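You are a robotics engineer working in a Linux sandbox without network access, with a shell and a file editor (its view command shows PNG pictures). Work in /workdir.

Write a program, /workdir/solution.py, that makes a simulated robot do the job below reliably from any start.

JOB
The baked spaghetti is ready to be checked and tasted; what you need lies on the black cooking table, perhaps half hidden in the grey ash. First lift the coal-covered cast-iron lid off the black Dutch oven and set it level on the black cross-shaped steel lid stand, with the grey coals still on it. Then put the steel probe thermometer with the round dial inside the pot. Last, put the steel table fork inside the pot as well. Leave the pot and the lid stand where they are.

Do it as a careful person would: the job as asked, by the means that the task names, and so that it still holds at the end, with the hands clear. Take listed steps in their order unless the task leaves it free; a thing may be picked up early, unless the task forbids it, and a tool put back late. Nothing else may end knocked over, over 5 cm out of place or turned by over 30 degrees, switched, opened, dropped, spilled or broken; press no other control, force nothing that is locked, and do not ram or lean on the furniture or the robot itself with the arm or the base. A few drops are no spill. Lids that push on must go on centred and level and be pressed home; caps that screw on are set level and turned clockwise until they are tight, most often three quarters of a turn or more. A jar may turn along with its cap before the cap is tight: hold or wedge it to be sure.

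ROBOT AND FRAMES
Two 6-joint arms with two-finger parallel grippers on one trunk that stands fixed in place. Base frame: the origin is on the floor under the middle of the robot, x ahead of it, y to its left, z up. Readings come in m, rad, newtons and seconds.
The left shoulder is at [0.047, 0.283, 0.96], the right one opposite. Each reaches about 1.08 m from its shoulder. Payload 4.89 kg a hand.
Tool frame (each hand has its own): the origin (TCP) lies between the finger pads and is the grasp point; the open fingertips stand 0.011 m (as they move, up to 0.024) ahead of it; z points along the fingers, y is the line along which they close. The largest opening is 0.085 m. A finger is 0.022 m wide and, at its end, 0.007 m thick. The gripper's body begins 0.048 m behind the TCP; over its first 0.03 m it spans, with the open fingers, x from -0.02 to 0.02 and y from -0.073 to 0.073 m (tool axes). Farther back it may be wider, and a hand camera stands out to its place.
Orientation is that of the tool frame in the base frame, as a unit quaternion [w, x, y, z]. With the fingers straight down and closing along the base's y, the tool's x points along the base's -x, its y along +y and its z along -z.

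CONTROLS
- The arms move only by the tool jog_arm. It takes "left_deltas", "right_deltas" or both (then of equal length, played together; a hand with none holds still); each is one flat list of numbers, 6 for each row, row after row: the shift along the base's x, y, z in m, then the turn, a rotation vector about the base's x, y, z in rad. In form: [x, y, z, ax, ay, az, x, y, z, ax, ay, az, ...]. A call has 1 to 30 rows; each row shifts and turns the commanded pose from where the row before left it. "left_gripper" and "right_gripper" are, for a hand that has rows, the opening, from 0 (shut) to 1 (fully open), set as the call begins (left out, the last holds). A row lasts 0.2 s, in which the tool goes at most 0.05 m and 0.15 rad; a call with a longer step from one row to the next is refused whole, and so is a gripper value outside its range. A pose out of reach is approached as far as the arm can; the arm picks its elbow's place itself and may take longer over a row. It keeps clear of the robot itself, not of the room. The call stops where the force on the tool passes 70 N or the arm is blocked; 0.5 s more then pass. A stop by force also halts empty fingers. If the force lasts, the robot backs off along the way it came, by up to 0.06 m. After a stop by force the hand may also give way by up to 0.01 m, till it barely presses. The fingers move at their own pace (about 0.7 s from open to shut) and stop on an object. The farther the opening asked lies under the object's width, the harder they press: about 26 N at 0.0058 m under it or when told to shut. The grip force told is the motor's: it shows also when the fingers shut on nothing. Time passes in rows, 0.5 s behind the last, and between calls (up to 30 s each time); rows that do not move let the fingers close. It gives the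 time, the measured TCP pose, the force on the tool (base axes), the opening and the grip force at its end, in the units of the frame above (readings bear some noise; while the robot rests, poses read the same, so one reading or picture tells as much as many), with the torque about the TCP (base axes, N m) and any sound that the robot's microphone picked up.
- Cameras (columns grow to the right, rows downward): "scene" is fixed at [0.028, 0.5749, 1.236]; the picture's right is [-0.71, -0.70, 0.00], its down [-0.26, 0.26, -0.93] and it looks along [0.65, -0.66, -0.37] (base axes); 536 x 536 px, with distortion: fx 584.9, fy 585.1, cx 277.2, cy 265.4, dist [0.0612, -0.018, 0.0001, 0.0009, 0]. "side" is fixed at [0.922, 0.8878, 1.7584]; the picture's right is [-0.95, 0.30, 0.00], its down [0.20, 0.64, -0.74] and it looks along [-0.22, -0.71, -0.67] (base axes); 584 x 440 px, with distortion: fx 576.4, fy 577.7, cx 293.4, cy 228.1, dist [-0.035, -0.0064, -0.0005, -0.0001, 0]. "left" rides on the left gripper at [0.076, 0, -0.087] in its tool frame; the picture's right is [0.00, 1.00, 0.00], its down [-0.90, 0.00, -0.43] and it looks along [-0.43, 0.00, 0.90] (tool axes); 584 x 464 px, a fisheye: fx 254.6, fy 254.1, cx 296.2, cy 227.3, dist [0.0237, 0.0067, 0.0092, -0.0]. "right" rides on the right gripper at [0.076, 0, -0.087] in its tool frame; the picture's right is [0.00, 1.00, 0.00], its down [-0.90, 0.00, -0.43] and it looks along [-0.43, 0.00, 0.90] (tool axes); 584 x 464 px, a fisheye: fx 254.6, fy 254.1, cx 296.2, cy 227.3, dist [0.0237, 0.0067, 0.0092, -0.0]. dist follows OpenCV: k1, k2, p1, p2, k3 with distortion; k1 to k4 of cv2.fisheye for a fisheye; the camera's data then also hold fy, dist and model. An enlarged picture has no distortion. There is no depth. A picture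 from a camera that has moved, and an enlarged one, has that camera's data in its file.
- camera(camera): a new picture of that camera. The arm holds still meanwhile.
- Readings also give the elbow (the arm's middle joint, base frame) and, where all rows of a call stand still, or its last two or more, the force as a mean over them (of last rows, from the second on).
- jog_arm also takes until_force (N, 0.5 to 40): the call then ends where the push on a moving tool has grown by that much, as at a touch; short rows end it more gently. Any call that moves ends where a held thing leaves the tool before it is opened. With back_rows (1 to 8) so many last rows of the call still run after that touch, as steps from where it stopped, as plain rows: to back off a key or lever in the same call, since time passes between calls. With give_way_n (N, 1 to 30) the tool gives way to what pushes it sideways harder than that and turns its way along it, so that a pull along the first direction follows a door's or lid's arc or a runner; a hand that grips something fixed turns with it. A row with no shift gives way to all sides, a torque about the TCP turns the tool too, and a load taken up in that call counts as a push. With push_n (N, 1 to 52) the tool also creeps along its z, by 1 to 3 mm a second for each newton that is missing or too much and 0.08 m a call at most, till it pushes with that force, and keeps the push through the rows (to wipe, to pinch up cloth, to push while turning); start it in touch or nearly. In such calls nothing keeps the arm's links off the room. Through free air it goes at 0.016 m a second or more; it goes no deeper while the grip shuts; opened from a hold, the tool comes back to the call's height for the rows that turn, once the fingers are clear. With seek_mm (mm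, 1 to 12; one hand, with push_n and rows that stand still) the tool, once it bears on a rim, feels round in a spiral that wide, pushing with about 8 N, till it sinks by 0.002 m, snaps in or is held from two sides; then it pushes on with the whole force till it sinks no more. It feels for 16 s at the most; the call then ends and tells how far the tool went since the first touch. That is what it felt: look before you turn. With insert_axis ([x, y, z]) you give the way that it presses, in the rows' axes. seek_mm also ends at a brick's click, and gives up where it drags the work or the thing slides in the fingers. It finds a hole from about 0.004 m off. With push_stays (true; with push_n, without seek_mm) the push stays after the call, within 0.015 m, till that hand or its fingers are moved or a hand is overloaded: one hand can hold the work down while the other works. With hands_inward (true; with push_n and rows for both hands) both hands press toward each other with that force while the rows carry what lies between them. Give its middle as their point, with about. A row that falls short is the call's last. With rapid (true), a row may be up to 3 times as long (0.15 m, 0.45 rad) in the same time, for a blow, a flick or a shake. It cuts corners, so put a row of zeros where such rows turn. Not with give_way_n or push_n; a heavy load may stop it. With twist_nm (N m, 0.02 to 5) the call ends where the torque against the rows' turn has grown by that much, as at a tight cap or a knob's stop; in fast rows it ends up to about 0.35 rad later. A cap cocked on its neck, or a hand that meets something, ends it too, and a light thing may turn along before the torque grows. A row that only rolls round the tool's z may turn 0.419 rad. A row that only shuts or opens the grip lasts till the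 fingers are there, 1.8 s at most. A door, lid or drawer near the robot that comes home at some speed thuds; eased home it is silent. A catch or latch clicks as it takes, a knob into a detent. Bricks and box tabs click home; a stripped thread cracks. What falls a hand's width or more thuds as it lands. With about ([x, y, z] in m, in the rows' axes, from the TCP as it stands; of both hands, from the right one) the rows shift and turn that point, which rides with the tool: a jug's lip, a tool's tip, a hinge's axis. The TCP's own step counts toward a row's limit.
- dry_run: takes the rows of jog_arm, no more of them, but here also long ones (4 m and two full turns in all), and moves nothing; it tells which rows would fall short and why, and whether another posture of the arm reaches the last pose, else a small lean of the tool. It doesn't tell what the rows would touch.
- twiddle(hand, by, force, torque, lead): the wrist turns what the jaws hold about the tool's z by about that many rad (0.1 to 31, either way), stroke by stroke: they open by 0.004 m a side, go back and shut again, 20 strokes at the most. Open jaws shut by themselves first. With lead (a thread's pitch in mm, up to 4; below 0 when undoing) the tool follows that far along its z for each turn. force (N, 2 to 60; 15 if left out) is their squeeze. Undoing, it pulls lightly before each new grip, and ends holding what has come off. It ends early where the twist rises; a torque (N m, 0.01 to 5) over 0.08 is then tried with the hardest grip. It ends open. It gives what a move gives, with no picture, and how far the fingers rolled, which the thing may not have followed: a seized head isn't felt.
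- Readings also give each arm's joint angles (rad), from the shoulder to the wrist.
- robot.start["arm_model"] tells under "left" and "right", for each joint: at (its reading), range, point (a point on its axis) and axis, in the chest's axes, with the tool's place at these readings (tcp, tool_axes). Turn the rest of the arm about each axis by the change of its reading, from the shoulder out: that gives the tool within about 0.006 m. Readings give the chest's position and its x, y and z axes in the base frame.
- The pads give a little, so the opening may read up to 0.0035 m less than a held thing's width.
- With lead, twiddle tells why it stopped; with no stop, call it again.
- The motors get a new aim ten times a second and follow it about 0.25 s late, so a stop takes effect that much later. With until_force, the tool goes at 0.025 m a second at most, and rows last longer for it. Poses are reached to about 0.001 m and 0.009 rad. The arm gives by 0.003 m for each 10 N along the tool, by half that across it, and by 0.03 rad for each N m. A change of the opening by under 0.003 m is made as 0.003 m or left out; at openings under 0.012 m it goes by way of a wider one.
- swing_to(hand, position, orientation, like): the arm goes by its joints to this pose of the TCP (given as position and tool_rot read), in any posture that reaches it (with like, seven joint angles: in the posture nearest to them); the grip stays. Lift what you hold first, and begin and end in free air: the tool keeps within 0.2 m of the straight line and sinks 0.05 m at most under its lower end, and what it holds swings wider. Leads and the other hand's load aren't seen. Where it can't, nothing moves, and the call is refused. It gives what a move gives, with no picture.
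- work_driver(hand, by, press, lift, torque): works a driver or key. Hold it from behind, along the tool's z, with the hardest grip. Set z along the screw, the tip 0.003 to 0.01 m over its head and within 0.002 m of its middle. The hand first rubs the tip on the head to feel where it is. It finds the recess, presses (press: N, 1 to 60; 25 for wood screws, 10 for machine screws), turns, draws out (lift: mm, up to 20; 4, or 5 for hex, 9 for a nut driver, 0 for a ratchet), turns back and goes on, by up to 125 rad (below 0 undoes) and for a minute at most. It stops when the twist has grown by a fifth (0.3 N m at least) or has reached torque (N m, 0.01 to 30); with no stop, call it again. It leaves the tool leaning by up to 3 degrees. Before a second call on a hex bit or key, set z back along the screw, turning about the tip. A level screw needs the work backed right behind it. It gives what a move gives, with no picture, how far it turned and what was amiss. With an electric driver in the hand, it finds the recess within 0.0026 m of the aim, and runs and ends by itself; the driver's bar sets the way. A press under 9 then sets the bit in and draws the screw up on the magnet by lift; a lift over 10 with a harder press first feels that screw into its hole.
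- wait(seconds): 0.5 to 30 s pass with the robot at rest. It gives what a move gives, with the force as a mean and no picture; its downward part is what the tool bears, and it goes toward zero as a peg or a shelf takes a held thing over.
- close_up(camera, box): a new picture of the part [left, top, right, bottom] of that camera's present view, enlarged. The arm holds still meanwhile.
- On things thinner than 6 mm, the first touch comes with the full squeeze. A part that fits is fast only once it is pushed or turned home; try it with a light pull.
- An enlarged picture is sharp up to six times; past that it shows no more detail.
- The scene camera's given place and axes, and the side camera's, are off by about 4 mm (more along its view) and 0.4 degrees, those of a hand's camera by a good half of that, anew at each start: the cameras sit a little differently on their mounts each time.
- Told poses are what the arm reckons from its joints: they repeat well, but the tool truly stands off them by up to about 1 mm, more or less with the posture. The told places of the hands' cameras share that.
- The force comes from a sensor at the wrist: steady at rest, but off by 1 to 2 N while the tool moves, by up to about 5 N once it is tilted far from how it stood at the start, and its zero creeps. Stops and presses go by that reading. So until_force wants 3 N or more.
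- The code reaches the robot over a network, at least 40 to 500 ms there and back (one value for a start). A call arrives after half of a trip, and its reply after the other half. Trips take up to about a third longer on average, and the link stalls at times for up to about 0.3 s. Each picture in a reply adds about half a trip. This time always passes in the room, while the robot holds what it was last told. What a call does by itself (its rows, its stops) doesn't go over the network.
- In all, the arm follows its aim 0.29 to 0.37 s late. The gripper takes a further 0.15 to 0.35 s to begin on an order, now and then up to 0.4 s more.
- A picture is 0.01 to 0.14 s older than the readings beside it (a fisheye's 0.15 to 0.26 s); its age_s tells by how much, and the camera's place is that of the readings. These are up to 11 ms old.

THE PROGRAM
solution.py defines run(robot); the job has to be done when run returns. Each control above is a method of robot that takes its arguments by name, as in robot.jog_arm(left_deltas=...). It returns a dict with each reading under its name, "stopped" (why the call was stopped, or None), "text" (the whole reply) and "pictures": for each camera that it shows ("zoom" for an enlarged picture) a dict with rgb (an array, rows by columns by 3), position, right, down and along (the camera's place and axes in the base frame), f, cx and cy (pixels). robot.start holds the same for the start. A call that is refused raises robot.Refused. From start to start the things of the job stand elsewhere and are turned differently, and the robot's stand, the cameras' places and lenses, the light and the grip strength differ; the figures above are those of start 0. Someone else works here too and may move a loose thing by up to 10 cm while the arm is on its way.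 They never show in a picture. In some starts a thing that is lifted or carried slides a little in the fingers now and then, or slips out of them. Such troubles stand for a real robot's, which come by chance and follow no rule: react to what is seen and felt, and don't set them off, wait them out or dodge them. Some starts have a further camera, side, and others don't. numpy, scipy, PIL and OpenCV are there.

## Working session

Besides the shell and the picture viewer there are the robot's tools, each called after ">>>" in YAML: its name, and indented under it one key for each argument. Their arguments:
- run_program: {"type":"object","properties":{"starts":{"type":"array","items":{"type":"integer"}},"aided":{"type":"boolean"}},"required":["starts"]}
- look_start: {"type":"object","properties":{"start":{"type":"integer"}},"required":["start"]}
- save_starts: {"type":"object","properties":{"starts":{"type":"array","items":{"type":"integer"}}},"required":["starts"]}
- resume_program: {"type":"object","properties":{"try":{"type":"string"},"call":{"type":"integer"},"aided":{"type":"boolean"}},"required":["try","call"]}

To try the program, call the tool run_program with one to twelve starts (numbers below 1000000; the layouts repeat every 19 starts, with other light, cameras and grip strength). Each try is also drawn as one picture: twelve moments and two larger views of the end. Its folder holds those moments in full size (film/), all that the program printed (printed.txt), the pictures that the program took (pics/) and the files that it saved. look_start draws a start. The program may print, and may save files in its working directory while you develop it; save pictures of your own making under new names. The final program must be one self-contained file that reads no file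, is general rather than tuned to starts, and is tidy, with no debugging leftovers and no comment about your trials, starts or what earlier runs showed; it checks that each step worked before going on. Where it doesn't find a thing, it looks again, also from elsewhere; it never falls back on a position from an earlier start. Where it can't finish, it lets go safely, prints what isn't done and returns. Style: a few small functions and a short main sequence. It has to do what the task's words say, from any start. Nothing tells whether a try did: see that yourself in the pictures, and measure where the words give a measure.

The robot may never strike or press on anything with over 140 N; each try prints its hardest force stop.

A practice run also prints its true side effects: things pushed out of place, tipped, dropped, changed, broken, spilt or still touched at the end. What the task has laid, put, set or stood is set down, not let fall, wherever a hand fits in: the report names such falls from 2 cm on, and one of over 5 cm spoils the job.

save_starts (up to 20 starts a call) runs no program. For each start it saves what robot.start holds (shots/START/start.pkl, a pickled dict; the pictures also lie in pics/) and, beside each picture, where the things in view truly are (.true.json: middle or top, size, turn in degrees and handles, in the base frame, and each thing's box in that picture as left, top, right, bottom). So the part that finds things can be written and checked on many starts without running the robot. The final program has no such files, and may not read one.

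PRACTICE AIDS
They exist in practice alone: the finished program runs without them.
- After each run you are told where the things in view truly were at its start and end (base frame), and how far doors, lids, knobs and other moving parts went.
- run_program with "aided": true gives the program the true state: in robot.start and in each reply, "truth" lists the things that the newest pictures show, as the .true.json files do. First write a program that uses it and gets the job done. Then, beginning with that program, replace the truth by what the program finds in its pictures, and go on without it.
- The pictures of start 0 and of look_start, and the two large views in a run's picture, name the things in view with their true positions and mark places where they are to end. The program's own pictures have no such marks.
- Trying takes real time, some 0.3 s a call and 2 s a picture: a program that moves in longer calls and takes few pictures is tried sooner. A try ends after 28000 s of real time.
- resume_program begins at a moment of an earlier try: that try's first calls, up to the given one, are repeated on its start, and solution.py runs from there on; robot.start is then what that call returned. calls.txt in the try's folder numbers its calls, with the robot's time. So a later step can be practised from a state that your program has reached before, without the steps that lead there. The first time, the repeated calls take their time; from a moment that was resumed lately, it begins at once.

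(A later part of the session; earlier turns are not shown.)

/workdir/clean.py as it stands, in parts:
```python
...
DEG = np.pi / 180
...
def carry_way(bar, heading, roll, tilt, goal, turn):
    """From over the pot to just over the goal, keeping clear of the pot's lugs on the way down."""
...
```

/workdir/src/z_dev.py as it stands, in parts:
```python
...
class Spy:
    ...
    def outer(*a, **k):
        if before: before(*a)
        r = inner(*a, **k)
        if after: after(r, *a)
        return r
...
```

>>> run_program:
  starts: [99,101,107,97,105,103,111,95,100,104,109,96]
  aided: true

```text
start 99: the program ran to its end; ended at 506 s after 232 calls; force stops 0; side effects: none; picture: runs/029_start99/film.png
truly, at the start (base frame, m): dutch oven lid middle [0.886, -0.323, 0.865], turned 93.0 degrees; lid stand top top [0.87, 0.16, 0.737], turned -135.0 degrees; probe thermometer middle [0.67, -0.071, 0.714], turned -90.0 degrees; dutch oven middle [0.887, -0.324, 0.777], turned 93.0 degrees; fork middle [0.71, 0.205, 0.71], turned 0.0 degrees; ashed coal middle [0.762, -0.301, 0.858], turned 157.0 degrees; ashed coal middle [0.755, -0.353, 0.858], turned -104.0 degrees; ashed coal middle [0.792, -0.241, 0.861], turned -90.0 degrees; ashed coal middle [0.804, -0.361, 0.862], turned -72.0 degrees; wire bail middle [0.792, -0.327, 0.835], turned to -0.0 degrees (shut 0.0, open 90.0); ashed coal middle [0.831, -0.282, 0.863], turned -53.0 degrees; ashed coal middle [0.841, -0.204, 0.863], turned -10.0 degrees; ashed coal middle [0.799, -0.416, 0.857], turned 164.0 degrees; ashed coal middle [0.854, -0.371, 0.86], turned 40.0 degrees; ashed coal middle [0.886, -0.252, 0.863], turned -163.0 degrees
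truly, at the end (base frame, m): dutch oven lid middle [0.861, 0.163, 0.761], turned 118.0 degrees; lid stand top top [0.87, 0.16, 0.737], turned -135.0 degrees; probe thermometer middle [0.918, -0.271, 0.805], turned -52.0 degrees; dutch oven middle [0.887, -0.324, 0.777], turned 93.0 degrees; fork middle [0.71, 0.205, 0.71], turned 0.0 degrees
truly, parts that move: wire bail turns from 0 (shut) to 90 (open) degrees: -0 at the start, -0 to -0 on the way, -0 at the end; thermometer needle turns from -83 (shut) to 186 (open) degrees: -0.6 at the start, -0.6 to -0.6 on the way, -0.6 at the end
Done: lid on its stand
Done: thermometer in the pot
Trying again, as the fork is not where it was.
Trying again, as the fork is not where it was.
Trying again, as the fork is not where it was.
Trying again, as the fork is not where it was.
Trying again, as the fork is not where it was.
Trying again, as the fork is not where it was.
Not done: fork in the pot (every attempt at the fork failed)

start 101: the program ran to its end; ended at 509 s after 218 calls; force stops 0; side effects: none; picture: runs/029_start101/film.png
truly, at the start (base frame, m): dutch oven lid middle [0.82, -0.371, 0.863], turned -180.0 degrees; lid stand top top [0.87, 0.16, 0.737], turned -135.0 degrees; probe thermometer middle [0.67, -0.071, 0.714], turned -90.0 degrees; dutch oven middle [0.821, -0.369, 0.777], turned -180.0 degrees; fork middle [0.71, 0.205, 0.71], turned 0.0 degrees; ashed coal middle [0.708, -0.301, 0.858], turned 155.0 degrees; ashed coal middle [0.693, -0.355, 0.856], turned -61.0 degrees; ashed coal middle [0.751, -0.267, 0.86], turned -105.0 degrees; ashed coal middle [0.698, -0.41, 0.862], turned 77.0 degrees; ashed coal middle [0.749, -0.367, 0.861], turned -76.0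 degrees; ashed coal middle [0.783, -0.329, 0.858], turned -92.0 degrees; ashed coal middle [0.805, -0.279, 0.859], turned -139.0 degrees; ashed coal middle [0.776, -0.424, 0.861], turned 35.0 degrees; ashed coal middle [0.733, -0.461, 0.86], turned -3.0 degrees; ashed coal middle [0.846, -0.245, 0.858], turned -30.0 degrees; ashed coal middle [0.85, -0.312, 0.86], turned 66.0 degrees
truly, at the end (base frame, m): dutch oven lid middle [0.861, 0.162, 0.761], turned 116.0 degrees; lid stand top top [0.87, 0.16, 0.737], turned -135.0 degrees; probe thermometer middle [0.82, -0.448, 0.801], turned -164.0 degrees; dutch oven middle [0.821, -0.369, 0.777], turned -180.0 degrees; fork middle [0.71, 0.205, 0.71], turned 0.0 degrees
truly, parts that move: thermometer needle turns from -83 (shut) to 186 (open) degrees: -0.6 at the start, -0.6 to -0.6 on the way, -0.6 at the end; wire bail turns from 0 (shut) to 90 (open) degrees: -0 at the start, -0 to -0 on the way, -0 at the end
Done: lid on its stand
Done: thermometer in the pot
Trying again, as the fork is not where it was.
Trying again, as the fork is not where it was.
Trying again, as the fork is not where it was.
Trying again, as the fork is not where it was.
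Trying again, as the fork is not where it was.
Trying again, as the fork is not where it was.
Not done: fork in the pot (every attempt at the fork failed)

start 107: the program ran to its end; ended at 299 s after 116 calls; force stops 0; side effects: none; picture: runs/029_start107/film.png
truly, at the start (base frame, m): dutch oven lid middle [0.794, -0.364, 0.863], turned 89.0 degrees; lid stand top top [0.87, 0.16, 0.737], turned -135.0 degrees; probe thermometer middle [0.67, -0.071, 0.714], turned -90.0 degrees; dutch oven middle [0.796, -0.365, 0.777], turned 89.0 degrees; fork middle [0.71, 0.205, 0.71], turned 0.0 degrees; ashed coal middle [0.663, -0.384, 0.857], turned -108.0 degrees; ashed coal middle [0.709, -0.396, 0.861], turned -78.0 degrees; ashed coal middle [0.673, -0.332, 0.857], turned 151.0 degrees; ashed coal middle [0.699, -0.451, 0.857], turned 160.0 degrees; ashed coal middle [0.742, -0.319, 0.861], turned -56.0 degrees; ashed coal middle [0.758, -0.409, 0.858], turned 35.0 degrees; wire bail middle [0.701, -0.361, 0.835], turned to -0.0 degrees (shut 0.0, open 90.0); ashed coal middle [0.705, -0.275, 0.86], turned -94.0 degrees; ashed coal middle [0.748, -0.484, 0.86], turned -166.0 degrees; ashed coal middle [0.8, -0.442, 0.86], turned -76.0 degrees; ashed coal middle [0.799, -0.293, 0.861], turned -168.0 degrees
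truly, at the end (base frame, m): dutch oven lid middle [0.862, 0.164, 0.761], turned 119.0 degrees; lid stand top top [0.87, 0.16, 0.737], turned -135.0 degrees; probe thermometer middle [0.763, -0.418, 0.809], turned -18.0 degrees; dutch oven middle [0.796, -0.365, 0.777], turned 89.0 degrees; fork middle [0.817, -0.337, 0.804], turned -30.0 degrees
truly, parts that move: wire bail turns from 0 (shut) to 90 (open) degrees: -0 at the start, -0 to -0 on the way, -0 at the end; thermometer needle turns from -83 (shut) to 186 (open) degrees: -0.6 at the start, -0.6 to 26.6 on the way, 26.6 at the end
Done: lid on its stand
Done: thermometer in the pot
Done: fork in the pot

start 97: the program ran to its end; ended at 314 s after 172 calls; force stops 0; side effects: coal on the floor; coal on the floor; coal on the floor; coal on the floor; coal on the floor; coal on the floor; picture: runs/029_start97/film.png
truly, at the start (base frame, m): dutch oven lid middle [0.831, -0.273, 0.863], turned 180.0 degrees; lid stand top top [0.87, 0.21, 0.737], turned -135.0 degrees; probe thermometer middle [0.67, -0.021, 0.714], turned -90.0 degrees; dutch oven middle [0.832, -0.271, 0.777], turned 180.0 degrees; fork middle [0.71, 0.255, 0.71], turned 0.0 degrees; ashed coal middle [0.704, -0.256, 0.856], turned -61.0 degrees; ashed coal middle [0.719, -0.203, 0.858], turned 155.0 degrees; ashed coal middle [0.709, -0.311, 0.862], turned 76.0 degrees; ashed coal middle [0.762, -0.169, 0.86], turned -105.0 degrees; ashed coal middle [0.76, -0.269, 0.861], turned -77.0 degrees; ashed coal middle [0.743, -0.363, 0.86], turned -3.0 degrees; ashed coal middle [0.794, -0.23, 0.858], turned -93.0 degrees; ashed coal middle [0.786, -0.326, 0.861], turned 34.0 degrees; ashed coal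 middle [0.816, -0.181, 0.859], turned -139.0 degrees; ashed coal middle [0.8, -0.395, 0.857], turned -118.0 degrees; ashed coal middle [0.861, -0.214, 0.86], turned 65.0 degrees
truly, at the end (base frame, m): dutch oven lid middle [0.846, 0.266, 0.754], turned 104.0 degrees; lid stand top top [0.903, 0.151, 0.737], turned -154.0 degrees; probe thermometer middle [0.67, -0.021, 0.714], turned -90.0 degrees; dutch oven middle [0.832, -0.271, 0.777], turned 180.0 degrees; fork middle [0.71, 0.256, 0.71], turned 1.0 degrees
truly, parts that move: thermometer needle turns from -83 (shut) to 186 (open) degrees: -0.6 at the start, -0.6 to -0.6 on the way, -0.6 at the end; wire bail turns from 0 (shut) to 90 (open) degrees: -0 at the start, -0 to -0 on the way, -0 at the end
Trying again, as the lid does not hang freely on the finger.
Not done: lid on its stand, thermometer in the pot, fork in the pot (neither arm can carry the lid to the stand)

start 105: the program ran to its end; ended at 337 s after 145 calls; force stops 0; side effects: none; picture: runs/029_start105/film.png
truly, at the start (base frame, m): dutch oven lid middle [0.939, -0.088, 0.868], turned -90.0 degrees; lid stand top top [0.92, 0.26, 0.737], turned -135.0 degrees; probe thermometer middle [0.72, 0.029, 0.714], turned -90.0 degrees; dutch oven middle [0.937, -0.087, 0.777], turned -90.0 degrees; fork middle [0.761, 0.305, 0.71], turned 0.0 degrees; ashed coal middle [0.837, -0.159, 0.862], turned -14.0 degrees; ashed coal middle [0.807, -0.059, 0.859], turned 61.0 degrees; ashed coal middle [0.848, -0.103, 0.861], turned -50.0 degrees; ashed coal middle [0.87, -0.201, 0.861], turned -115.0 degrees
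truly, at the end (base frame, m): dutch oven lid middle [0.912, 0.258, 0.761], turned -91.0 degrees; lid stand top top [0.92, 0.26, 0.737], turned -135.0 degrees; probe thermometer middle [0.895, -0.16, 0.803], turned 165.0 degrees; dutch oven middle [0.937, -0.087, 0.777], turned -90.0 degrees; fork middle [0.958, -0.058, 0.806], turned 0.0 degrees
truly, parts that move: thermometer needle turns from -83 (shut) to 186 (open) degrees: -0.6 at the start, -0.6 to -0.6 on the way, -0.6 at the end; wire bail turns from 0 (shut) to 90 (open) degrees: -0 at the start, -0 to -0 on the way, -0 at the end
Done: lid on its stand
Done: thermometer in the pot
Done: fork in the pot

start 103: the program ran to its end; ended at 295 s after 120 calls; force stops 0; side effects: none; picture: runs/029_start103/film.png
truly, at the start (base frame, m): dutch oven lid middle [0.888, -0.44, 0.863], turned -10.0 degrees; lid stand top top [0.93, -0.059, 0.737], turned -38.0 degrees; probe thermometer middle [0.72, -0.171, 0.714], turned -90.0 degrees; dutch oven middle [0.887, -0.441, 0.777], turned -10.0 degrees; fork middle [0.76, 0.105, 0.71], turned 0.0 degrees; ashed coal middle [0.76, -0.432, 0.857], turned 18.0 degrees; ashed coal middle [0.777, -0.375, 0.86], turned 95.0 degrees; ashed coal middle [0.761, -0.483, 0.862], turned 82.0 degrees; ashed coal middle [0.817, -0.332, 0.857], turned 61.0 degrees; ashed coal middle [0.811, -0.433, 0.86], turned -175.0 degrees
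truly, at the end (base frame, m): dutch oven lid middle [0.918, -0.056, 0.761], turned 5.0 degrees; lid stand top top [0.93, -0.059, 0.737], turned -38.0 degrees; probe thermometer middle [0.886, -0.495, 0.801], turned -161.0 degrees; dutch oven middle [0.887, -0.441, 0.777], turned -10.0 degrees; fork middle [0.904, -0.409, 0.805], turned 1.0 degrees
truly, parts that move: wire bail turns from 0 (shut) to 90 (open) degrees: -0 at the start, -0 to -0 on the way, -0 at the end; thermometer needle turns from -83 (shut) to 186 (open) degrees: -0.6 at the start, -0.6 to -0.6 on the way, -0.6 at the end
Done: lid on its stand
Done: thermometer in the pot
Done: fork in the pot

start 111: the program ran to its end; ended at 356 s after 150 calls; force stops 0; side effects: none; picture: runs/029_start111/film.png
truly, at the start (base frame, m): dutch oven lid middle [0.793, -0.401, 0.863], turned 175.0 degrees; lid stand top top [0.82, 0.11, 0.737], turned -135.0 degrees; probe thermometer middle [0.62, -0.121, 0.714], turned -90.0 degrees; dutch oven middle [0.794, -0.399, 0.777], turned 175.0 degrees; fork middle [0.66, 0.155, 0.71], turned 0.0 degrees; ashed coal middle [0.687, -0.322, 0.858], turned 150.0 degrees; ashed coal middle [0.668, -0.374, 0.856], turned -66.0 degrees; ashed coal middle [0.668, -0.429, 0.862], turned 72.0 degrees; ashed coal middle [0.723, -0.391, 0.861], turned -81.0 degrees; ashed coal middle [0.733, -0.291, 0.86], turned -110.0 degrees; ashed coal middle [0.76, -0.355, 0.858], turned -97.0 degrees; ashed coal middle [0.698, -0.483, 0.86], turned -8.0 degrees; ashed coal middle [0.744, -0.45, 0.861], turned 30.0 degrees; ashed coal middle [0.785, -0.308, 0.859], turned -144.0 degrees; ashed coal middle [0.828, -0.345, 0.86], turned 61.0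 degrees; ashed coal middle [0.83, -0.278, 0.858], turned -35.0 degrees
truly, at the end (base frame, m): dutch oven lid middle [0.809, 0.11, 0.761], turned -135.0 degrees; lid stand top top [0.82, 0.11, 0.737], turned -135.0 degrees; probe thermometer middle [0.836, -0.475, 0.807], turned -147.0 degrees; dutch oven middle [0.794, -0.399, 0.777], turned 175.0 degrees; fork middle [0.81, -0.369, 0.805], turned 1.0 degrees
truly, parts that move: thermometer needle turns from -83 (shut) to 186 (open) degrees: -0.6 at the start, -0.6 to 26.3 on the way, 26.3 at the end; wire bail turns from 0 (shut) to 90 (open) degrees: -0 at the start, -0 to -0 on the way, -0 at the end
Done: lid on its stand
Trying again, as the thermometer slipped out of the fingers.
Done: thermometer in the pot
Done: fork in the pot

start 95: the program ran to its end; ended at 329 s after 117 calls; force stops 0; side effects: none; picture: runs/029_start95/film.png
truly, at the start (base frame, m): dutch oven lid middle [0.78, -0.179, 0.863], turned 91.0 degrees; lid stand top top [0.77, 0.16, 0.737], turned -135.0 degrees; probe thermometer middle [0.57, -0.071, 0.714], turned -90.0 degrees; dutch oven middle [0.782, -0.18, 0.777], turned 91.0 degrees; fork middle [0.61, 0.205, 0.71], turned 0.0 degrees; ashed coal middle [0.65, -0.204, 0.857], turned -106.0 degrees; ashed coal middle [0.657, -0.152, 0.857], turned 153.0 degrees; ashed coal middle [0.696, -0.214, 0.861], turned -76.0 degrees; ashed coal middle [0.689, -0.27, 0.857], turned 163.0 degrees; ashed coal middle [0.688, -0.094, 0.86], turned -92.0 degrees; wire bail middle [0.687, -0.18, 0.835], turned to -0.0 degrees (shut 0.0, open 90.0); ashed coal middle [0.726, -0.136, 0.861], turned -54.0 degrees; ashed coal middle [0.746, -0.225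, 0.858], turned 38.0 degrees; ashed coal middle [0.738, -0.301, 0.86], turned -164.0 degrees; ashed coal middle [0.739, -0.058, 0.862], turned -12.0 degrees; ashed coal middle [0.782, -0.108, 0.861], turned -165.0 degrees
truly, at the end (base frame, m): dutch oven lid middle [0.752, 0.163, 0.761], turned -152.0 degrees; lid stand top top [0.77, 0.16, 0.737], turned -135.0 degrees; probe thermometer middle [0.783, -0.23, 0.802], turned -166.0 degrees; dutch oven middle [0.782, -0.18, 0.777], turned 91.0 degrees; fork middle [0.802, -0.153, 0.804], turned 7.0 degrees
truly, parts that move: wire bail turns from 0 (shut) to 90 (open) degrees: -0 at the start, -0 to -0 on the way, -0 at the end; thermometer needle turns from -83 (shut) to 186 (open) degrees: -0.6 at the start, -0.6 to 26.8 on the way, 26.8 at the end
Done: lid on its stand
Done: thermometer in the pot
Done: fork in the pot

start 100: the program ran to its end; ended at 307 s after 114 calls; force stops 0; side effects: none; picture: runs/029_start100/film.png
truly, at the start (base frame, m): dutch oven lid middle [0.748, -0.274, 0.863], turned 2.0 degrees; lid stand top top [0.82, 0.21, 0.737], turned -135.0 degrees; probe thermometer middle [0.62, -0.021, 0.714], turned -90.0 degrees; dutch oven middle [0.747, -0.275, 0.777], turned 2.0 degrees; fork middle [0.66, 0.255, 0.71], turned 0.0 degrees; ashed coal middle [0.626, -0.233, 0.86], turned 107.0 degrees; ashed coal middle [0.62, -0.292, 0.857], turned 30.0 degrees; ashed coal middle [0.656, -0.183, 0.857], turned 73.0 degrees; ashed coal middle [0.632, -0.342, 0.862], turned 93.0 degrees; ashed coal middle [0.671, -0.283, 0.86], turned -163.0 degrees; ashed coal middle [0.701, -0.24, 0.858], turned -52.0 degrees; ashed coal middle [0.712, -0.19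, 0.861], turned -165.0 degrees; ashed coal middle [0.673, -0.375, 0.856], turned -18.0 degrees; ashed coal middle [0.721, -0.144, 0.857], turned 165.0 degrees; ashed coal middle [0.72, -0.333, 0.86], turned -112.0 degrees; wire bail middle [0.746, -0.18, 0.835], turned to -0.0 degrees (shut 0.0, open 90.0)
truly, at the end (base frame, m): dutch oven lid middle [0.809, 0.208, 0.761], turned 2.0 degrees; lid stand top top [0.82, 0.21, 0.737], turned -135.0 degrees; probe thermometer middle [0.745, -0.354, 0.806], turned -162.0 degrees; dutch oven middle [0.747, -0.275, 0.777], turned 2.0 degrees; fork middle [0.766, -0.242, 0.804], turned -15.0 degrees
truly, parts that move: wire bail turns from 0 (shut) to 90 (open) degrees: -0 at the start, -0 to -0 on the way, -0 at the end; thermometer needle turns from -83 (shut) to 186 (open) degrees: -0.6 at the start, -0.6 to -0.6 on the way, -0.6 at the end
Done: lid on its stand
Done: thermometer in the pot
Done: fork in the pot

start 104: the program ran to its end; ended at 285 s after 116 calls; force stops 0; side effects: none; picture: runs/029_start104/film.png
truly, at the start (base frame, m): dutch oven lid middle [0.934, -0.405, 0.863], turned -89.0 degrees; lid stand top top [0.92, 0.06, 0.737], turned -135.0 degrees; probe thermometer middle [0.72, -0.171, 0.714], turned -90.0 degrees; dutch oven middle [0.934, -0.404, 0.777], turned -89.0 degrees; fork middle [0.76, 0.105, 0.71], turned 0.0 degrees; ashed coal middle [0.808, -0.381, 0.858], turned 61.0 degrees; ashed coal middle [0.834, -0.328, 0.856], turned -109.0 degrees; ashed coal middle [0.842, -0.422, 0.859], turned -48.0 degrees; ashed coal middle [0.867, -0.289, 0.862], turned 2.0 degrees; ashed coal middle [0.832, -0.477, 0.86], turned -14.0 degrees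; ashed coal middle [0.874, -0.376, 0.86], turned 157.0 degrees; ashed coal middle [0.892, -0.442, 0.858], turned -2.0 degrees
truly, at the end (base frame, m): dutch oven lid middle [0.909, 0.065, 0.761], turned -53.0 degrees; lid stand top top [0.92, 0.06, 0.737], turned -135.0 degrees; probe thermometer middle [0.93, -0.466, 0.8], turned -168.0 degrees; dutch oven middle [0.934, -0.404, 0.777], turned -89.0 degrees; fork middle [0.951, -0.376, 0.806], turned 0.0 degrees
truly, parts that move: thermometer needle turns from -83 (shut) to 186 (open) degrees: -0.6 at the start, -0.6 to -0.6 on the way, -0.6 at the end; wire bail turns from 0 (shut) to 90 (open) degrees: -0 at the start, -0 to -0 on the way, -0 at the end
Done: lid on its stand
Done: thermometer in the pot
Done: fork in the pot

start 109: the program ran to its end; ended at 290 s after 119 calls; force stops 0; side effects: none; picture: runs/029_start109/film.png
truly, at the start (base frame, m): dutch oven lid middle [0.778, -0.246, 0.863], turned 90.0 degrees; lid stand top top [0.77, 0.16, 0.737], turned -135.0 degrees; probe thermometer middle [0.57, -0.071, 0.714], turned -90.0 degrees; dutch oven middle [0.78, -0.247, 0.777], turned 90.0 degrees; fork middle [0.61, 0.205, 0.71], turned 0.0 degrees; ashed coal middle [0.648, -0.269, 0.857], turned -107.0 degrees; ashed coal middle [0.656, -0.217, 0.857], turned 152.0 degrees; ashed coal middle [0.693, -0.279, 0.861], turned -77.0 degrees; ashed coal middle [0.687, -0.159, 0.86], turned -93.0 degrees; ashed coal middle [0.725, -0.202, 0.861], turned -55.0 degrees; ashed coal middle [0.685, -0.335, 0.857], turned 161.0 degrees; wire bail middle [0.685, -0.245, 0.835], turned to -0.0 degrees (shut 0.0, open 90.0); ashed coal middle [0.743, -0.292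, 0.858], turned 36.0 degrees; ashed coal middle [0.739, -0.124, 0.862], turned -13.0 degrees; ashed coal middle [0.734, -0.367, 0.86], turned -165.0 degrees; ashed coal middle [0.782, -0.175, 0.861], turned -166.0 degrees
truly, at the end (base frame, m): dutch oven lid middle [0.757, 0.161, 0.761], turned -155.0 degrees; lid stand top top [0.77, 0.16, 0.737], turned -135.0 degrees; probe thermometer middle [0.781, -0.303, 0.803], turned -163.0 degrees; dutch oven middle [0.78, -0.247, 0.777], turned 90.0 degrees; fork middle [0.799, -0.216, 0.804], turned 0.0 degrees
truly, parts that move: wire bail turns from 0 (shut) to 90 (open) degrees: -0 at the start, -0 to -0 on the way, -0 at the end; thermometer needle turns from -83 (shut) to 186 (open) degrees: -0.6 at the start, -0.6 to -0.6 on the way, -0.6 at the end
Done: lid on its stand
Done: thermometer in the pot
Done: fork in the pot

start 96: the program ran to its end; ended at 317 s after 113 calls; force stops 0; side effects: none; picture: runs/029_start96/film.png
truly, at the start (base frame, m): dutch oven lid middle [0.649, -0.236, 0.863], turned -177.0 degrees; lid stand top top [0.72, 0.26, 0.737], turned -135.0 degrees; probe thermometer middle [0.52, 0.029, 0.714], turned -90.0 degrees; dutch oven middle [0.65, -0.234, 0.777], turned -177.0 degrees; fork middle [0.56, 0.305, 0.71], turned 0.0 degrees; ashed coal middle [0.534, -0.172, 0.858], turned 158.0 degrees; ashed coal middle [0.522, -0.226, 0.856], turned -58.0 degrees; ashed coal middle [0.575, -0.135, 0.86], turned -102.0 degrees; ashed coal middle [0.578, -0.236, 0.861], turned -74.0 degrees; ashed coal middle [0.529, -0.28, 0.862], turned 79.0 degrees; ashed coal middle [0.61, -0.195, 0.858], turned -90.0 degrees; ashed coal middle [0.629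, -0.144, 0.859], turned -136.0 degrees; ashed coal middle [0.607, -0.291, 0.861], turned 37.0 degrees; ashed coal middle [0.669, -0.109, 0.858], turned -28.0 degrees; ashed coal middle [0.566, -0.33, 0.86], turned 0.0 degrees; ashed coal middle [0.676, -0.175, 0.86], turned 68.0 degrees
truly, at the end (base frame, m): dutch oven lid middle [0.709, 0.255, 0.761], turned -176.0 degrees; lid stand top top [0.72, 0.26, 0.737], turned -135.0 degrees; probe thermometer middle [0.65, -0.298, 0.804], turned -166.0 degrees; dutch oven middle [0.65, -0.234, 0.777], turned -177.0 degrees; fork middle [0.667, -0.204, 0.806], turned 0.0 degrees
truly, parts that move: thermometer needle turns from -83 (shut) to 186 (open) degrees: -0.6 at the start, -0.6 to 26.9 on the way, 26.9 at the end; wire bail turns from 0 (shut) to 90 (open) degrees: -0 at the start, -0 to -0 on the way, -0 at the end
Done: lid on its stand
Done: thermometer in the pot
Done: fork in the pot
```

```bash
cd /workdir && cat runs/029_start97/trace.txt | cut -c1-200 | awk 'NR<75'
```

```text
  1.8 swing l [0.42 0.5  1.22] f [-0.3 -0.2  0.5] g 0.0852 
   fit 1 pads 0.90 [0.42  0.5   1.222] 0
  5.0 swing r [ 0.42 -0.5   1.22] f [ 0.5  1.2 -0.1] g 0.0852 
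   fit 1 pads 0.91 [ 0.418 -0.503  1.223] 0
  8.0 swing l [0.661 0.269 1.23 ] f [0.6 1.2 1.2] g 0.0852 
   fit 1 ash 0.53 [0.764 0.382 0.883] 0 | 0.49 [0.736 0.21  0.931] 0 | 0.48 [0.808 0.246 0.835] 0
 11.0 swing l [0.42 0.5  1.22] f [ 0.3 -0.5  0.8] g 0.0852 
 12.8 swing r [ 0.661 -0.27   1.23 ] f [ 0.1  0.5 -1.9] g 0.0852 
   fit 1 ash 0.93 [ 0.836 -0.274  0.887] 0 | 0.66 [0.76  0.03  0.907] 0 | 0.53 [0.764 0.058 0.883] 0
 16.4 swing r [ 0.788 -0.235  1.157] f [-0.2  1.3 -1.7] g 0.0852 
 20.9 swing r [ 0.806 -0.328  1.158] f [-0.2  1.1 -0.5] g 0.0852 
   fit 2 ash 0.96 [ 0.84  -0.27   0.883] 0
   fit 2 handle 0.72 [ 0.831 -0.275  0.884] 180 | 0.31 [ 0.841 -0.266  0.901] -163 | 0.31 [ 0.822 -0.255  0.876] 45
## found lid [ 0.831 -0.275  0.884] 180 ERR [ 0.4 -1.9 -2.5] -0.4
   fit 1 thermometer 0.62 [0.671 0.001 0.7  ] -91 | 0.57 [0.651 0.455 0.7  ] -89 | 0.53 [0.865 0.502 0.7  ] 5
   fit 1 thermometer 0.93 [ 0.67  -0.025  0.7  ] -91 | 0.72 [ 0.67  -0.003  0.7  ] 87 | 0.55 [ 0.738 -0.446  0.7  ] -178
 27.3 swing r [0.569 0.006 1.06 ] f [ 0.6  1.  -1.7] g 0.0852 
 32.1 swing r [ 0.657 -0.13   1.061] f [0.3 0.6 0.4] g 0.0852 
   fit 2 thermometer 0.96 [ 0.672 -0.022  0.695] -91 | 0.52 [ 0.655 -0.018  0.681] -87 | 0.50 [ 0.655 -0.086  0.681] -87
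## found thermometer [ 0.672 -0.022  0.7  ] -91 ERR [ 2. -1.  0.] -0.5
   fit 1 fork 0.60 [0.707 0.256 0.7  ] 0 | 0.57 [0.935 0.504 0.7  ] 181 | 0.56 [0.854 0.451 0.7  ] 1
   fit 1 fork 0.58 [ 0.752 -0.448  0.7  ] 0 | 0.54 [ 0.781 -0.444  0.7  ] 3 | 0.48 [ 0.822 -0.485  0.7  ] 95
 37.4 swing r [ 0.42 -0.5   1.22] f [0.5 1.4 0.8] g 0.0852 
 39.3 swing l [0.661 0.351 1.061] f [0.2 0.  0.9] g 0.0852 
 44.0 swing l [0.621 0.194 1.061] f [1.  1.4 1.5] g 0.0852 
   fit 2 fork 0.64 [0.711 0.255 0.696] 0 | 0.52 [0.656 0.144 0.682] 91 | 0.44 [0.646 0.256 0.7  ] 179
 48.8 swing l [0.42 0.5  1.22] f [-0.3 -0.3  0.5] g 0.0852 
 51.4 swing r [ 0.687 -0.364  1.06 ] f [ 1.   0.2 -1.5] g 0.0852 
 56.2 swing r [ 0.681 -0.526  1.061] f [ 0.1  1.  -0.8] g 0.0852 
   fit 2 fork 0.68 [ 0.857 -0.452  0.71 ] 178 | 0.65 [ 0.761 -0.447  0.694] 1 | 0.53 [ 0.798 -0.408  0.694] 102
## found fork [ 0.857 -0.452  0.7  ] 178 ERR [ 147. -707.    0.] 177.6
   fit 1 stand 0.76 [0.866 0.212 0.7  ] 0 | 0.51 [0.643 0.265 0.7  ] 0 | 0.39 [0.61  0.017 0.7  ] -1
   fit 1 stand 0.50 [ 0.607 -0.448  0.7  ] 0 | 0.50 [ 0.807 -0.449  0.7  ] 1 | 0.46 [ 0.627 -0.3    0.7  ] 46
 60.6 swing r [ 0.42 -0.5   1.22] f [ 1.1  0.4 -0.3] g 0.0852 
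 63.5 swing l [0.821 0.308 1.061] f [0.  0.3 0.7] g 0.0852 
 69.1 swing l [0.78  0.151 1.061] f [0.7 1.  1.5] g 0.0852 
   fit 2 stand 0.82 [0.87  0.211 0.695] 0 | 0.28 [0.888 0.224 0.692] -13 | 0.24 [0.886 0.198 0.698] 10
## found lid stand [0.87  0.211 0.7  ] 0 ERR [0. 1. 0.] 0.0
## plan lid right [-90.  90.  60. -60.]
 74.6 swing l [0.42 0.5  1.22] f [0.  0.  0.7] g 0.0852 
 76.7 swing r [ 0.832 -0.267  1.053] f [0.6 1.  1.6] g 0.0852 
 79.5 jog_a r [ 0.832 -0.297  0.96 ] f [0.7 1.  1.8] g 0.0852 
   fit 1 handle 0.78 [ 0.831 -0.274  0.887] 181
   fit 3 handle 0.67 [ 0.831 -0.274  0.886] 180
## again lid [ 0.831 -0.274  0.886] 180 ERR [-0.1 -1.4 -1. ] -0.4
 85.1 jog_a r [ 0.831 -0.267  0.924] f [0.4 1.1 2.3] g 0.0852 
 88.5 jog_a r [ 0.832 -0.242  0.903] f [0.6 0.7 2.1] g 0.0852 
 92.1 jog_a r [ 0.832 -0.229  0.898] f [0.5 2.  1.7] g 0.0852 
 96.9 jog_a r [ 0.832 -0.227  0.956] f [  0.3   1.5 -34.4] g 0.0855 
102.9 jog_a r [0.87  0.01  0.954] f [ -0.3   2.3 -36.6] g 0.0855 
108.6 jog_a r [0.901 0.235 0.95 ] f [ -3.6   1.3 -37.6] g 0.0855 
112.6 jog_a r [0.898 0.234 0.826] f [-0.9  1.8 -2.8] g 0.0852 
119.4 jog_a r [0.898 0.235 0.964] f [-1.   2.6 -3.1] g 0.0852 
126.2 jog_a r [0.875 0.064 0.965] f [-0.7  3.  -0.9] g 0.0852 
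130.4 jog_a r [0.868 0.008 0.964] f [-0.9  2.7 -0.3] g 0.0852 
137.2 jog_a r [ 0.843 -0.16   0.965] f [-0.1  2.5  0.9] g 0.0852 
142.0 jog_a r [ 0.832 -0.228  0.964] f [0.2 3.  1.8] g 0.0852 
145.8 jog_a r [ 0.832 -0.229  0.899] f [0.4 2.  1.9] g 0.0852 
148.6 jog_a r [ 0.832 -0.241  0.902] f [0.6 1.6 1.1] g 0.0852 
151.2 jog_a r [ 0.832 -0.267  0.923] f [-0.1  2.3  1.8] g 0.0852 
154.3 jog_a r [ 0.832 -0.297  0.96 ] f [0.4 2.2 1.1] g 0.0852 
159.5 jog_a r [ 0.832 -0.267  1.053] f [0.5 1.7 1.4] g 0.0852 
161.8 swing r [ 0.783 -0.235  1.158] f [ 0.2  0.8 -2. ] g 0.0852 
166.3 swing r [ 0.801 -0.328  1.158] f [0.2 1.  0. ] g 0.0852 
   fit 2 ash 0.95 [ 0.843 -0.27   0.807] 0
   fit 2 handle 0.19 [ 0.853 -0.279  0.805] -110 | 0.17 [ 0.832 -0.287  0.812] -37 | 0.16 [ 0.841 -0.256  0.823] 150
170.0 swing r [ 0.42 -0.5   1.22] f [ 0.   1.  -0.1] g 0.0852 
172.6 swing l [0.66  0.27  1.231] f [0.4 0.7 1.3] g 0.0852 
   fit 1 ash 0.75 [0.832 0.262 0.806] 0 | 0.60 [0.824 0.278 0.846] 0 | 0.50 [0.8   0.086 0.842] 0
175.6 swing l [0.419 0.5   1.221] f [-0.1 -0.5  0.5] g 0.0852 
177.4 swing r [ 0.661 -0.269  1.231] f [ 0.2  1.2 -1.1] g 0.0852 
   fit 1 ash 0.92 [ 0.852 -0.274  0.806] 0 | 0.56 [0.756 0.006 0.918] 0 | 0.51 [ 0.848 -0.342  0.838] 0
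181.0 swing r [ 0.805 -0.235  1.077] f [ 0.4  0.6 -0.8] g 0.0852 
185.5 swing r [ 0.822 -0.328  1.077] f [0.3 1.4 0.1] g 0.0852 
```

View /workdir/runs/029_start97/film.png

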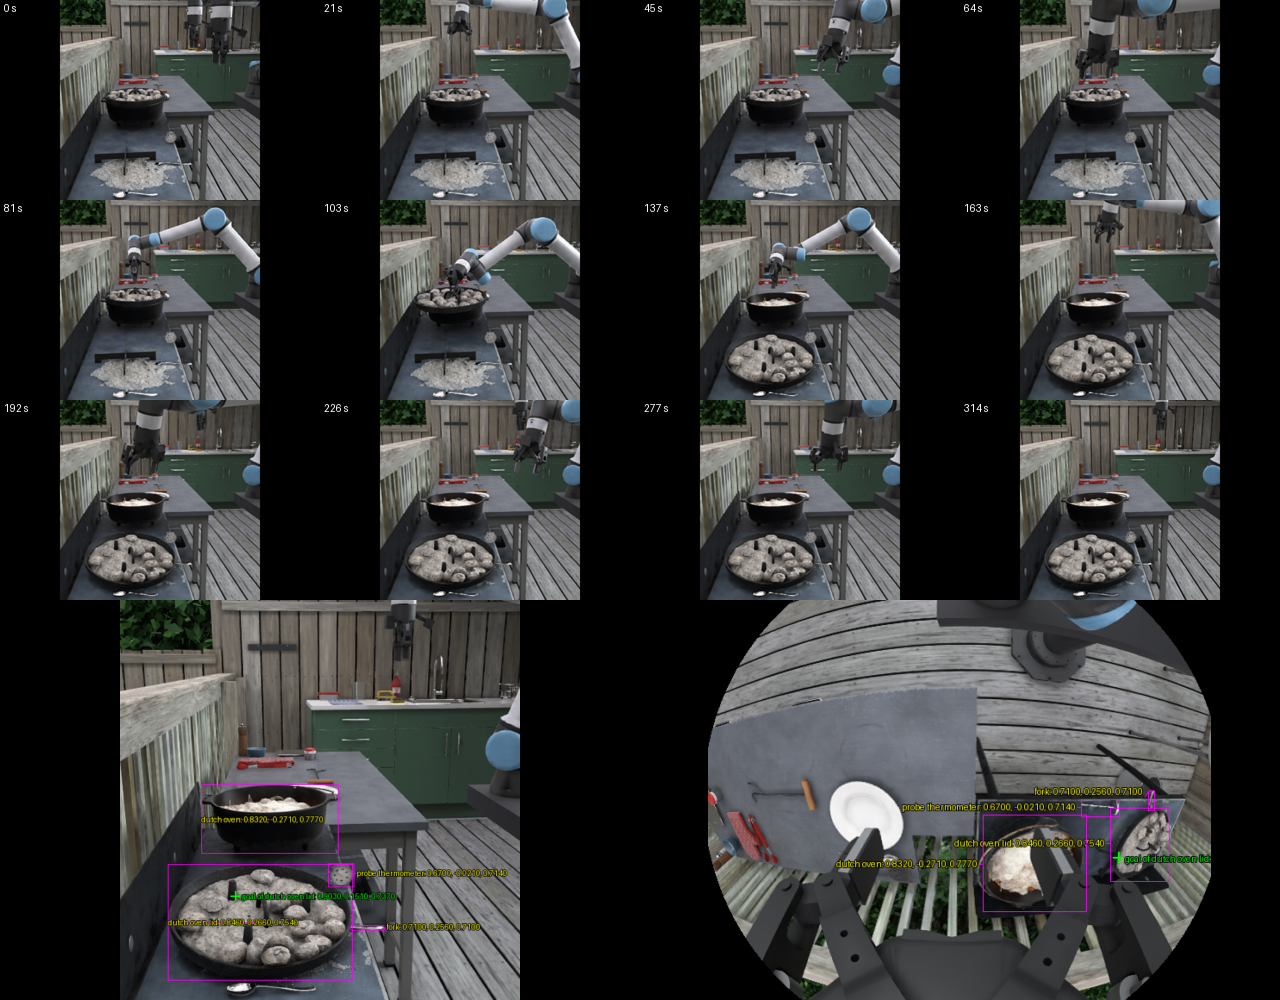

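```bash
cd /workdir && cut -c1-170 runs/029_start97/calls.txt | sed -n 44,62p; cat runs/029_start97/printed.txt; grep -n MOVED runs/029_start97/trace.txt | head; ls runs/029_start97/film; python3 - <<'EOF'
import cv2,glob,numpy as np
f=sorted(glob.glob('runs/029_start97/film/*.png'))
ims=[cv2.imread(x) for x in (f[4],f[5],f[6])]
print(ims[0].shape)
cv2.imwrite('v.png',np.hstack(ims))
EOF
```

```text
44 69.1 s swing_to
45 70.2 s wait
46 70.3 s close_up
47 74.6 s swing_to
48 76.7 s swing_to
49 79.5 s jog_arm
50 80.7 s wait
51 80.8 s close_up
52 85.1 s jog_arm
53 88.5 s jog_arm
54 92.1 s jog_arm
55 96.9 s jog_arm
56 102.9 s jog_arm
57 108.6 s jog_arm
58 112.6 s jog_arm
59 119.4 s jog_arm
60 126.2 s jog_arm
61 130.4 s jog_arm
62 137.2 s jog_arm
Trying again, as the lid does not hang freely on the finger.
Not done: lid on its stand, thermometer in the pot, fork in the pot (neither arm can carry the lid to the stand)
00_0s.png
01_21s.png
02_45s.png
03_64s.png
04_81s.png
05_103s.png
06_137s.png
07_163s.png
08_192s.png
09_226s.png
10_277s.png
11_314s.png
(400, 640, 3)
```

View /workdir/v.png

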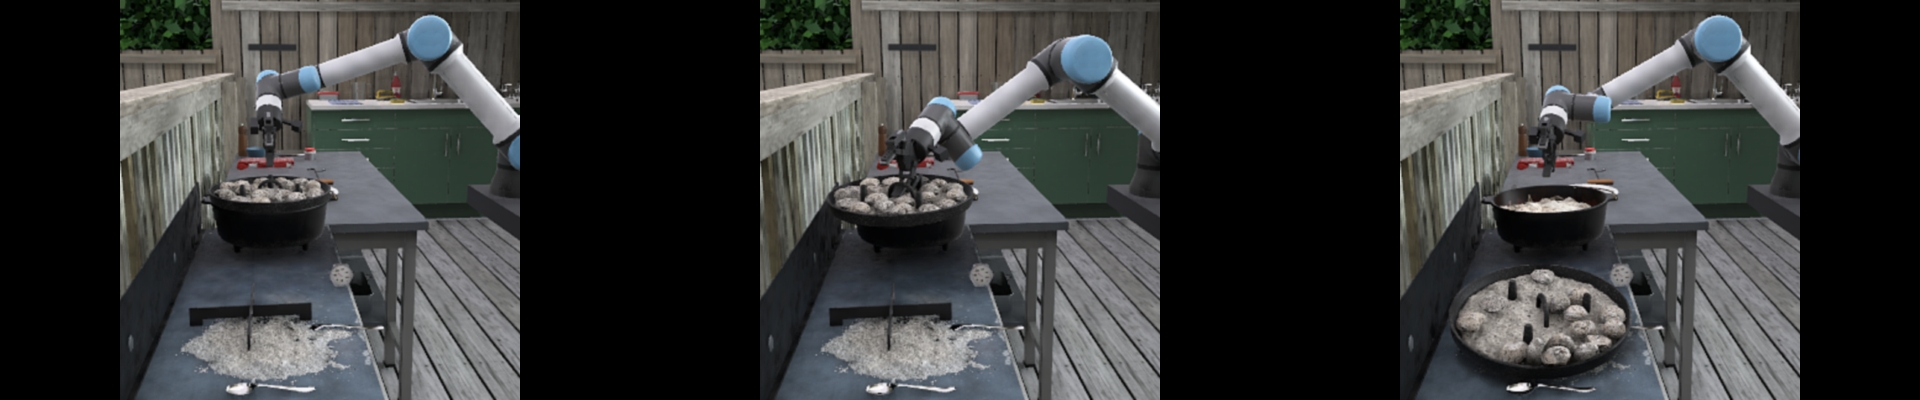

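```bash
cd /workdir && cat > solution.py <<'EOF'
import numpy as np, cv2
np.set_printoptions(precision=3,suppress=True)
def show(r,tag):
    T={t['name']:t for t in r.get('truth') or []}
    print(tag,r['time_s'],r['right_position'],r['right_force'],[ (n,T[n].get('centre',T[n].get('top')),T[n]['yaw'],T[n].get('tilt'),T[n].get('handles')) for n in('dutch oven lid','lid stand top') if n in T], r.get('stopped'))
def run(robot):
    show(robot.start,'start'); print(robot.start['text'][:600])
    ims=[]
    def pics(tag):
        r=robot.camera(camera='scene'); show(r,tag); a=r['pictures']['scene']['rgb']
        r=robot.camera(camera='right'); b=r['pictures']['right']['rgb']
        ims.append(np.vstack([cv2.resize(a,(480,480)),cv2.resize(b,(480,380))]))
    pics('p0')
    for i in range(3):
        r=robot.jog_arm(right_deltas=[0,0,-.006,0,0,0]*7); print(r['text'][-200:]); pics('p%d'%(i+1))
    cv2.imwrite('seq.png',np.hstack(ims)[...,::-1])
EOF
```

```text
(no output)
```

>>> resume_program:
  try: "029_start97"
  call: 57
  aided: true

```text
start 97: the program crashed; ended at 109 s after 1 calls; force stops 0; side effects: coal on the floor; coal on the floor; coal on the floor; coal on the floor; coal on the floor; coal on the floor; picture: runs/030_start97/film.png
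truly, at the start (base frame, m): dutch oven lid middle [0.831, -0.273, 0.863], turned 180.0 degrees; lid stand top top [0.87, 0.21, 0.737], turned -135.0 degrees; probe thermometer middle [0.67, -0.021, 0.714], turned -90.0 degrees; dutch oven middle [0.832, -0.271, 0.777], turned 180.0 degrees; fork middle [0.71, 0.255, 0.71], turned 0.0 degrees; ashed coal middle [0.704, -0.256, 0.856], turned -61.0 degrees; ashed coal middle [0.719, -0.203, 0.858], turned 155.0 degrees; ashed coal middle [0.709, -0.311, 0.862], turned 76.0 degrees; ashed coal middle [0.762, -0.169, 0.86], turned -105.0 degrees; ashed coal middle [0.76, -0.269, 0.861], turned -77.0 degrees; ashed coal middle [0.743, -0.363, 0.86], turned -3.0 degrees; ashed coal middle [0.794, -0.23, 0.858], turned -93.0 degrees; ashed coal middle [0.786, -0.326, 0.861], turned 34.0 degrees; ashed coal middle [0.816, -0.181, 0.859], turned -139.0 degrees; ashed coal middle [0.8, -0.395, 0.857], turned -118.0 degrees; ashed coal middle [0.861, -0.214, 0.86], turned 65.0 degrees
truly, at the end (base frame, m): dutch oven lid middle [0.891, 0.232, 0.817], turned 114.0 degrees; lid stand top top [0.87, 0.21, 0.737], turned -135.0 degrees; probe thermometer middle [0.67, -0.021, 0.714], turned -90.0 degrees; dutch oven middle [0.832, -0.271, 0.777], turned 180.0 degrees; fork middle [0.71, 0.255, 0.71], turned 0.0 degrees; ashed coal middle [0.942, 0.228, 0.843], turned 5.0 degrees; ashed coal middle [0.908, 0.162, 0.846], turned -70.0 degrees; ashed coal middle [0.956, 0.285, 0.847], turned 156.0 degrees; ashed coal middle [0.986, 0.16, 0.865], turned -147.0 degrees; ashed coal middle [1.003, 0.21, 0.856], turned 96.0 degrees; ashed coal middle [0.894, 0.283, 0.819], turned -122.0 degrees; ashed coal middle [0.873,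 0.178, 0.825], turned 64.0 degrees; ashed coal middle [1.008, 0.266, 0.854], turned -98.0 degrees; ashed coal middle [0.952, 0.128, 0.857], turned 132.0 degrees; ashed coal middle [0.884, 0.103, 0.845], turned -115.0 degrees; ashed coal middle [0.943, 0.342, 0.829], turned -162.0 degrees
truly, parts that move: wire bail turns from 0 (shut) to 90 (open) degrees: -0 at the start, -0 to -0 on the way, -0 at the end
start 108.6 [0.9011, 0.2351, 0.9498] [-3.6, 1.3, -37.6] [('dutch oven lid', [0.891, 0.228, 0.892], 118.0, 3, [[0.892, 0.228, 0.916]]), ('lid stand top', [0.87, 0.21, 0.737], -135.0, None, None)] None
time_s: 108.6
left_position: [0.4211, 0.5006, 1.2195]
left_tool_rot: [-0.001, 0.0, 1.0, 0.001]
left_force: [-0.1, -0.4, 0.7]
left_mean force: [0.12, -0.31, 0.78]
left_wrist_torque: [0.07, -0.04, 0.01]
left_finger_gap: 0.0852
left_grasp_force: 0.0
left_joint angles: [-0.59, -0.325, 0.0, 1.641, 1.316, 1.573, -0.59]
left_elbow: [-0.0489, 0.339, 1.3629]
right_position: [0.9011, 0.2351, 0.9498]
right_tool_rot: [0.252, 0.435, 0.748, 0.435]
right_force: [-3.6, 1.3, -37.6]
right_mean force: [-1.21, 2.28, -38.48]
right_wrist_torque: [0.28, -0.74, -0.25]
right_finger_gap: 0.0855
right_grasp_force: 0.6
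r
Traceback (most recent call last):
  File "solution.py", line 13, in run
    pics('p0')
    ~~~~^^^^^^
  File "solution.py", line 10, in pics
    r=robot.camera(camera='scene'); show(r,tag); a=r['pictures']['scene']['rgb']
                                    ~~~~^^^^^^^
  File "solution.py", line 5, in show
    print(tag,r['time_s'],r['right_position'],r['right_force'],[ (n,T[n].get('centre',T[n].get('top')),T[n]['yaw'],T[n].get('tilt'),T[n].get('handles')) for n in('dutch oven lid','lid stand top') if n in T], r.get('stopped'))
              ~^^^^^^^^^^
KeyError: 'time_s'
```

```bash
cd /workdir && cat clean.py > solution.py && cat >> solution.py <<'EOF'
np.set_printoptions(precision=4,suppress=True,linewidth=200)
def run(robot):
    def show(r):
        T={t['name']:t for t in r.get('truth') or []}
        R=Rotation.from_quat(np.roll(r['right_tool_rot'],-1)).as_matrix(); p=np.array(r['right_position'])
        L=T.get('dutch oven lid')
        print(r['time_s'],p,r['right_force'],r['right_wrist_torque'],'tilt %.1f'%np.degrees(np.arccos(-R[2,2])),'gap',r['right_finger_gap'],*(((np.array(L['handles'][0])-p)@R,L['yaw'],L.get('tilt')) if L else ()),np.array(r['right_joint angles']).round(2),r.get('stopped'))
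    show(robot.start)
    way=carry_way(np.array([.831,-.274,.886]),np.pi/2,np.pi/2,60*DEG,np.array([.858,.211,.785]),-60*DEG)
    ims=[]
    def pic():
        r=robot.camera(camera='right'); ims.append(r['pictures']['right']['rgb'][100:,92:492])
    pic()
    for a,b in zip(way[:2],way[1:3]):
        turn = Rotation.from_matrix(b[:3, :3] @ a[:3, :3].T).as_rotvec(); shift=b[:3,3]-a[:3,3]
        count = int(np.pi / 2 * max(np.linalg.norm(shift), 0.3 * np.linalg.norm(turn)) / (0.2 * .08)) + 1
        shares = -np.diff(np.cos(np.linspace(0, np.pi, count + 1))) / 2
        rows = np.outer([*shares, 0, 0], [*shift, *turn])
        r=robot.jog_arm(right_deltas=rows.ravel().tolist()); show(r); print(r['text'][-250:].replace('\n','|'))
        if a is way[0]: pic()
    cv2.imwrite('seq.png',np.hstack(ims)[...,::-1])
EOF
```

```text
(no output)
```

>>> resume_program:
  try: "029_start97"
  call: 55
  aided: true

```text
start 97: the program ran to its end; ended at 110 s after 4 calls; force stops 0; side effects: coal on the floor; coal on the floor; coal on the floor; coal was pushed out of place; lid stand was pushed out of place; coal was pushed out of place; picture: runs/031_start97/film.png
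truly, at the start (base frame, m): dutch oven lid middle [0.831, -0.273, 0.863], turned 180.0 degrees; lid stand top top [0.87, 0.21, 0.737], turned -135.0 degrees; probe thermometer middle [0.67, -0.021, 0.714], turned -90.0 degrees; dutch oven middle [0.832, -0.271, 0.777], turned 180.0 degrees; fork middle [0.71, 0.255, 0.71], turned 0.0 degrees; ashed coal middle [0.704, -0.256, 0.856], turned -61.0 degrees; ashed coal middle [0.719, -0.203, 0.858], turned 155.0 degrees; ashed coal middle [0.709, -0.311, 0.862], turned 76.0 degrees; ashed coal middle [0.762, -0.169, 0.86], turned -105.0 degrees; ashed coal middle [0.76, -0.269, 0.861], turned -77.0 degrees; ashed coal middle [0.743, -0.363, 0.86], turned -3.0 degrees; ashed coal middle [0.794, -0.23, 0.858], turned -93.0 degrees; ashed coal middle [0.786, -0.326, 0.861], turned 34.0 degrees; ashed coal middle [0.816, -0.181, 0.859], turned -139.0 degrees; ashed coal middle [0.8, -0.395, 0.857], turned -118.0 degrees; ashed coal middle [0.861, -0.214, 0.86], turned 65.0 degrees
truly, at the end (base frame, m): dutch oven lid middle [0.856, 0.275, 0.754], turned 104.0 degrees; lid stand top top [0.891, 0.149, 0.737], turned -159.0 degrees; probe thermometer middle [0.67, -0.021, 0.714], turned -90.0 degrees; dutch oven middle [0.832, -0.271, 0.777], turned 180.0 degrees; fork middle [0.71, 0.255, 0.71], turned 0.0 degrees; ashed coal middle [0.954, 0.22, 0.761], turned 31.0 degrees; ashed coal middle [0.97, 0.304, 0.756], turned -102.0 degrees; ashed coal middle [0.866, 0.329, 0.744], turned -44.0 degrees; ashed coal middle [0.78, 0.177, 0.758], turned -33.0 degrees; ashed coal middle [0.935, 0.346, 0.743], turned -171.0 degrees; lid stand middle [0.891, 0.149, 0.719], turned -114.0 degrees; ashed coal middle [0.819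, 0.34, 0.745], turned -90.0 degrees; ashed coal middle [0.744, 0.254, 0.756], turned -176.0 degrees; ashed coal middle [0.781, 0.319, 0.738], turned 63.0 degrees; ashed coal middle [0.881, 0.391, 0.736], turned 98.0 degrees; ashed coal middle [0.84, 0.379, 0.731], turned 98.0 degrees
truly, parts that move: wire bail turns from 0 (shut) to 90 (open) degrees: -0 at the start, -0 to -0 on the way, -0 at the end
96.9 [ 0.8319 -0.2264  0.9555] [0.3, 1.5, -34.4] [1.34, -0.05, 0.0] tilt 62.4 gap 0.0855 [ 0.0006 -0.0352 -0.0274] 180.0 3 [-0.2   0.8   0.    1.18  1.61  0.52 -0.4 ] None
103.1 [0.8702 0.0103 0.9538] [-0.9, 1.9, -36.4] [1.24, -0.84, -0.23] tilt 62.3 gap 0.0855 [ 0.0003 -0.035  -0.024 ] 148.0 3 [0.15 0.94 0.   1.23 3.04 0.81 1.05] None
54, 0.939, 0.0, 1.229, 3.037, 0.808, 1.051]|right_elbow: [0.3982, -0.3608, 1.2111]|right joints allow a turn about the tool's z of: [1.92, -4.014]|chest position: [0.001, 0.0, 0.96]|chest axes: [[1.0, 0.0, -0.001], [0.0, 1.0, 0.0], [0.001, 0.0, 1.0]]
110.0 [0.8984 0.2342 0.9637] [-1.2, 2.4, -2.6] [0.04, -0.33, -0.25] tilt 59.9 gap 0.0852 [ 0.0593 -0.1687  0.0794] 104.0 9 [0.54 1.31 0.   0.44 2.8  1.59 1.58] None
.8, 1.588, 1.583]|right_elbow: [0.409, -0.2031, 1.0701]|right joints allow a turn about the tool's z of: [1.396, -4.538]|chest position: [0.0, 0.0002, 0.96]|chest axes: [[1.0, 0.0, 0.0], [0.0, 1.0, 0.0], [0.0, 0.0, 1.0]]|heard: thud, thud, thud, thud
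```

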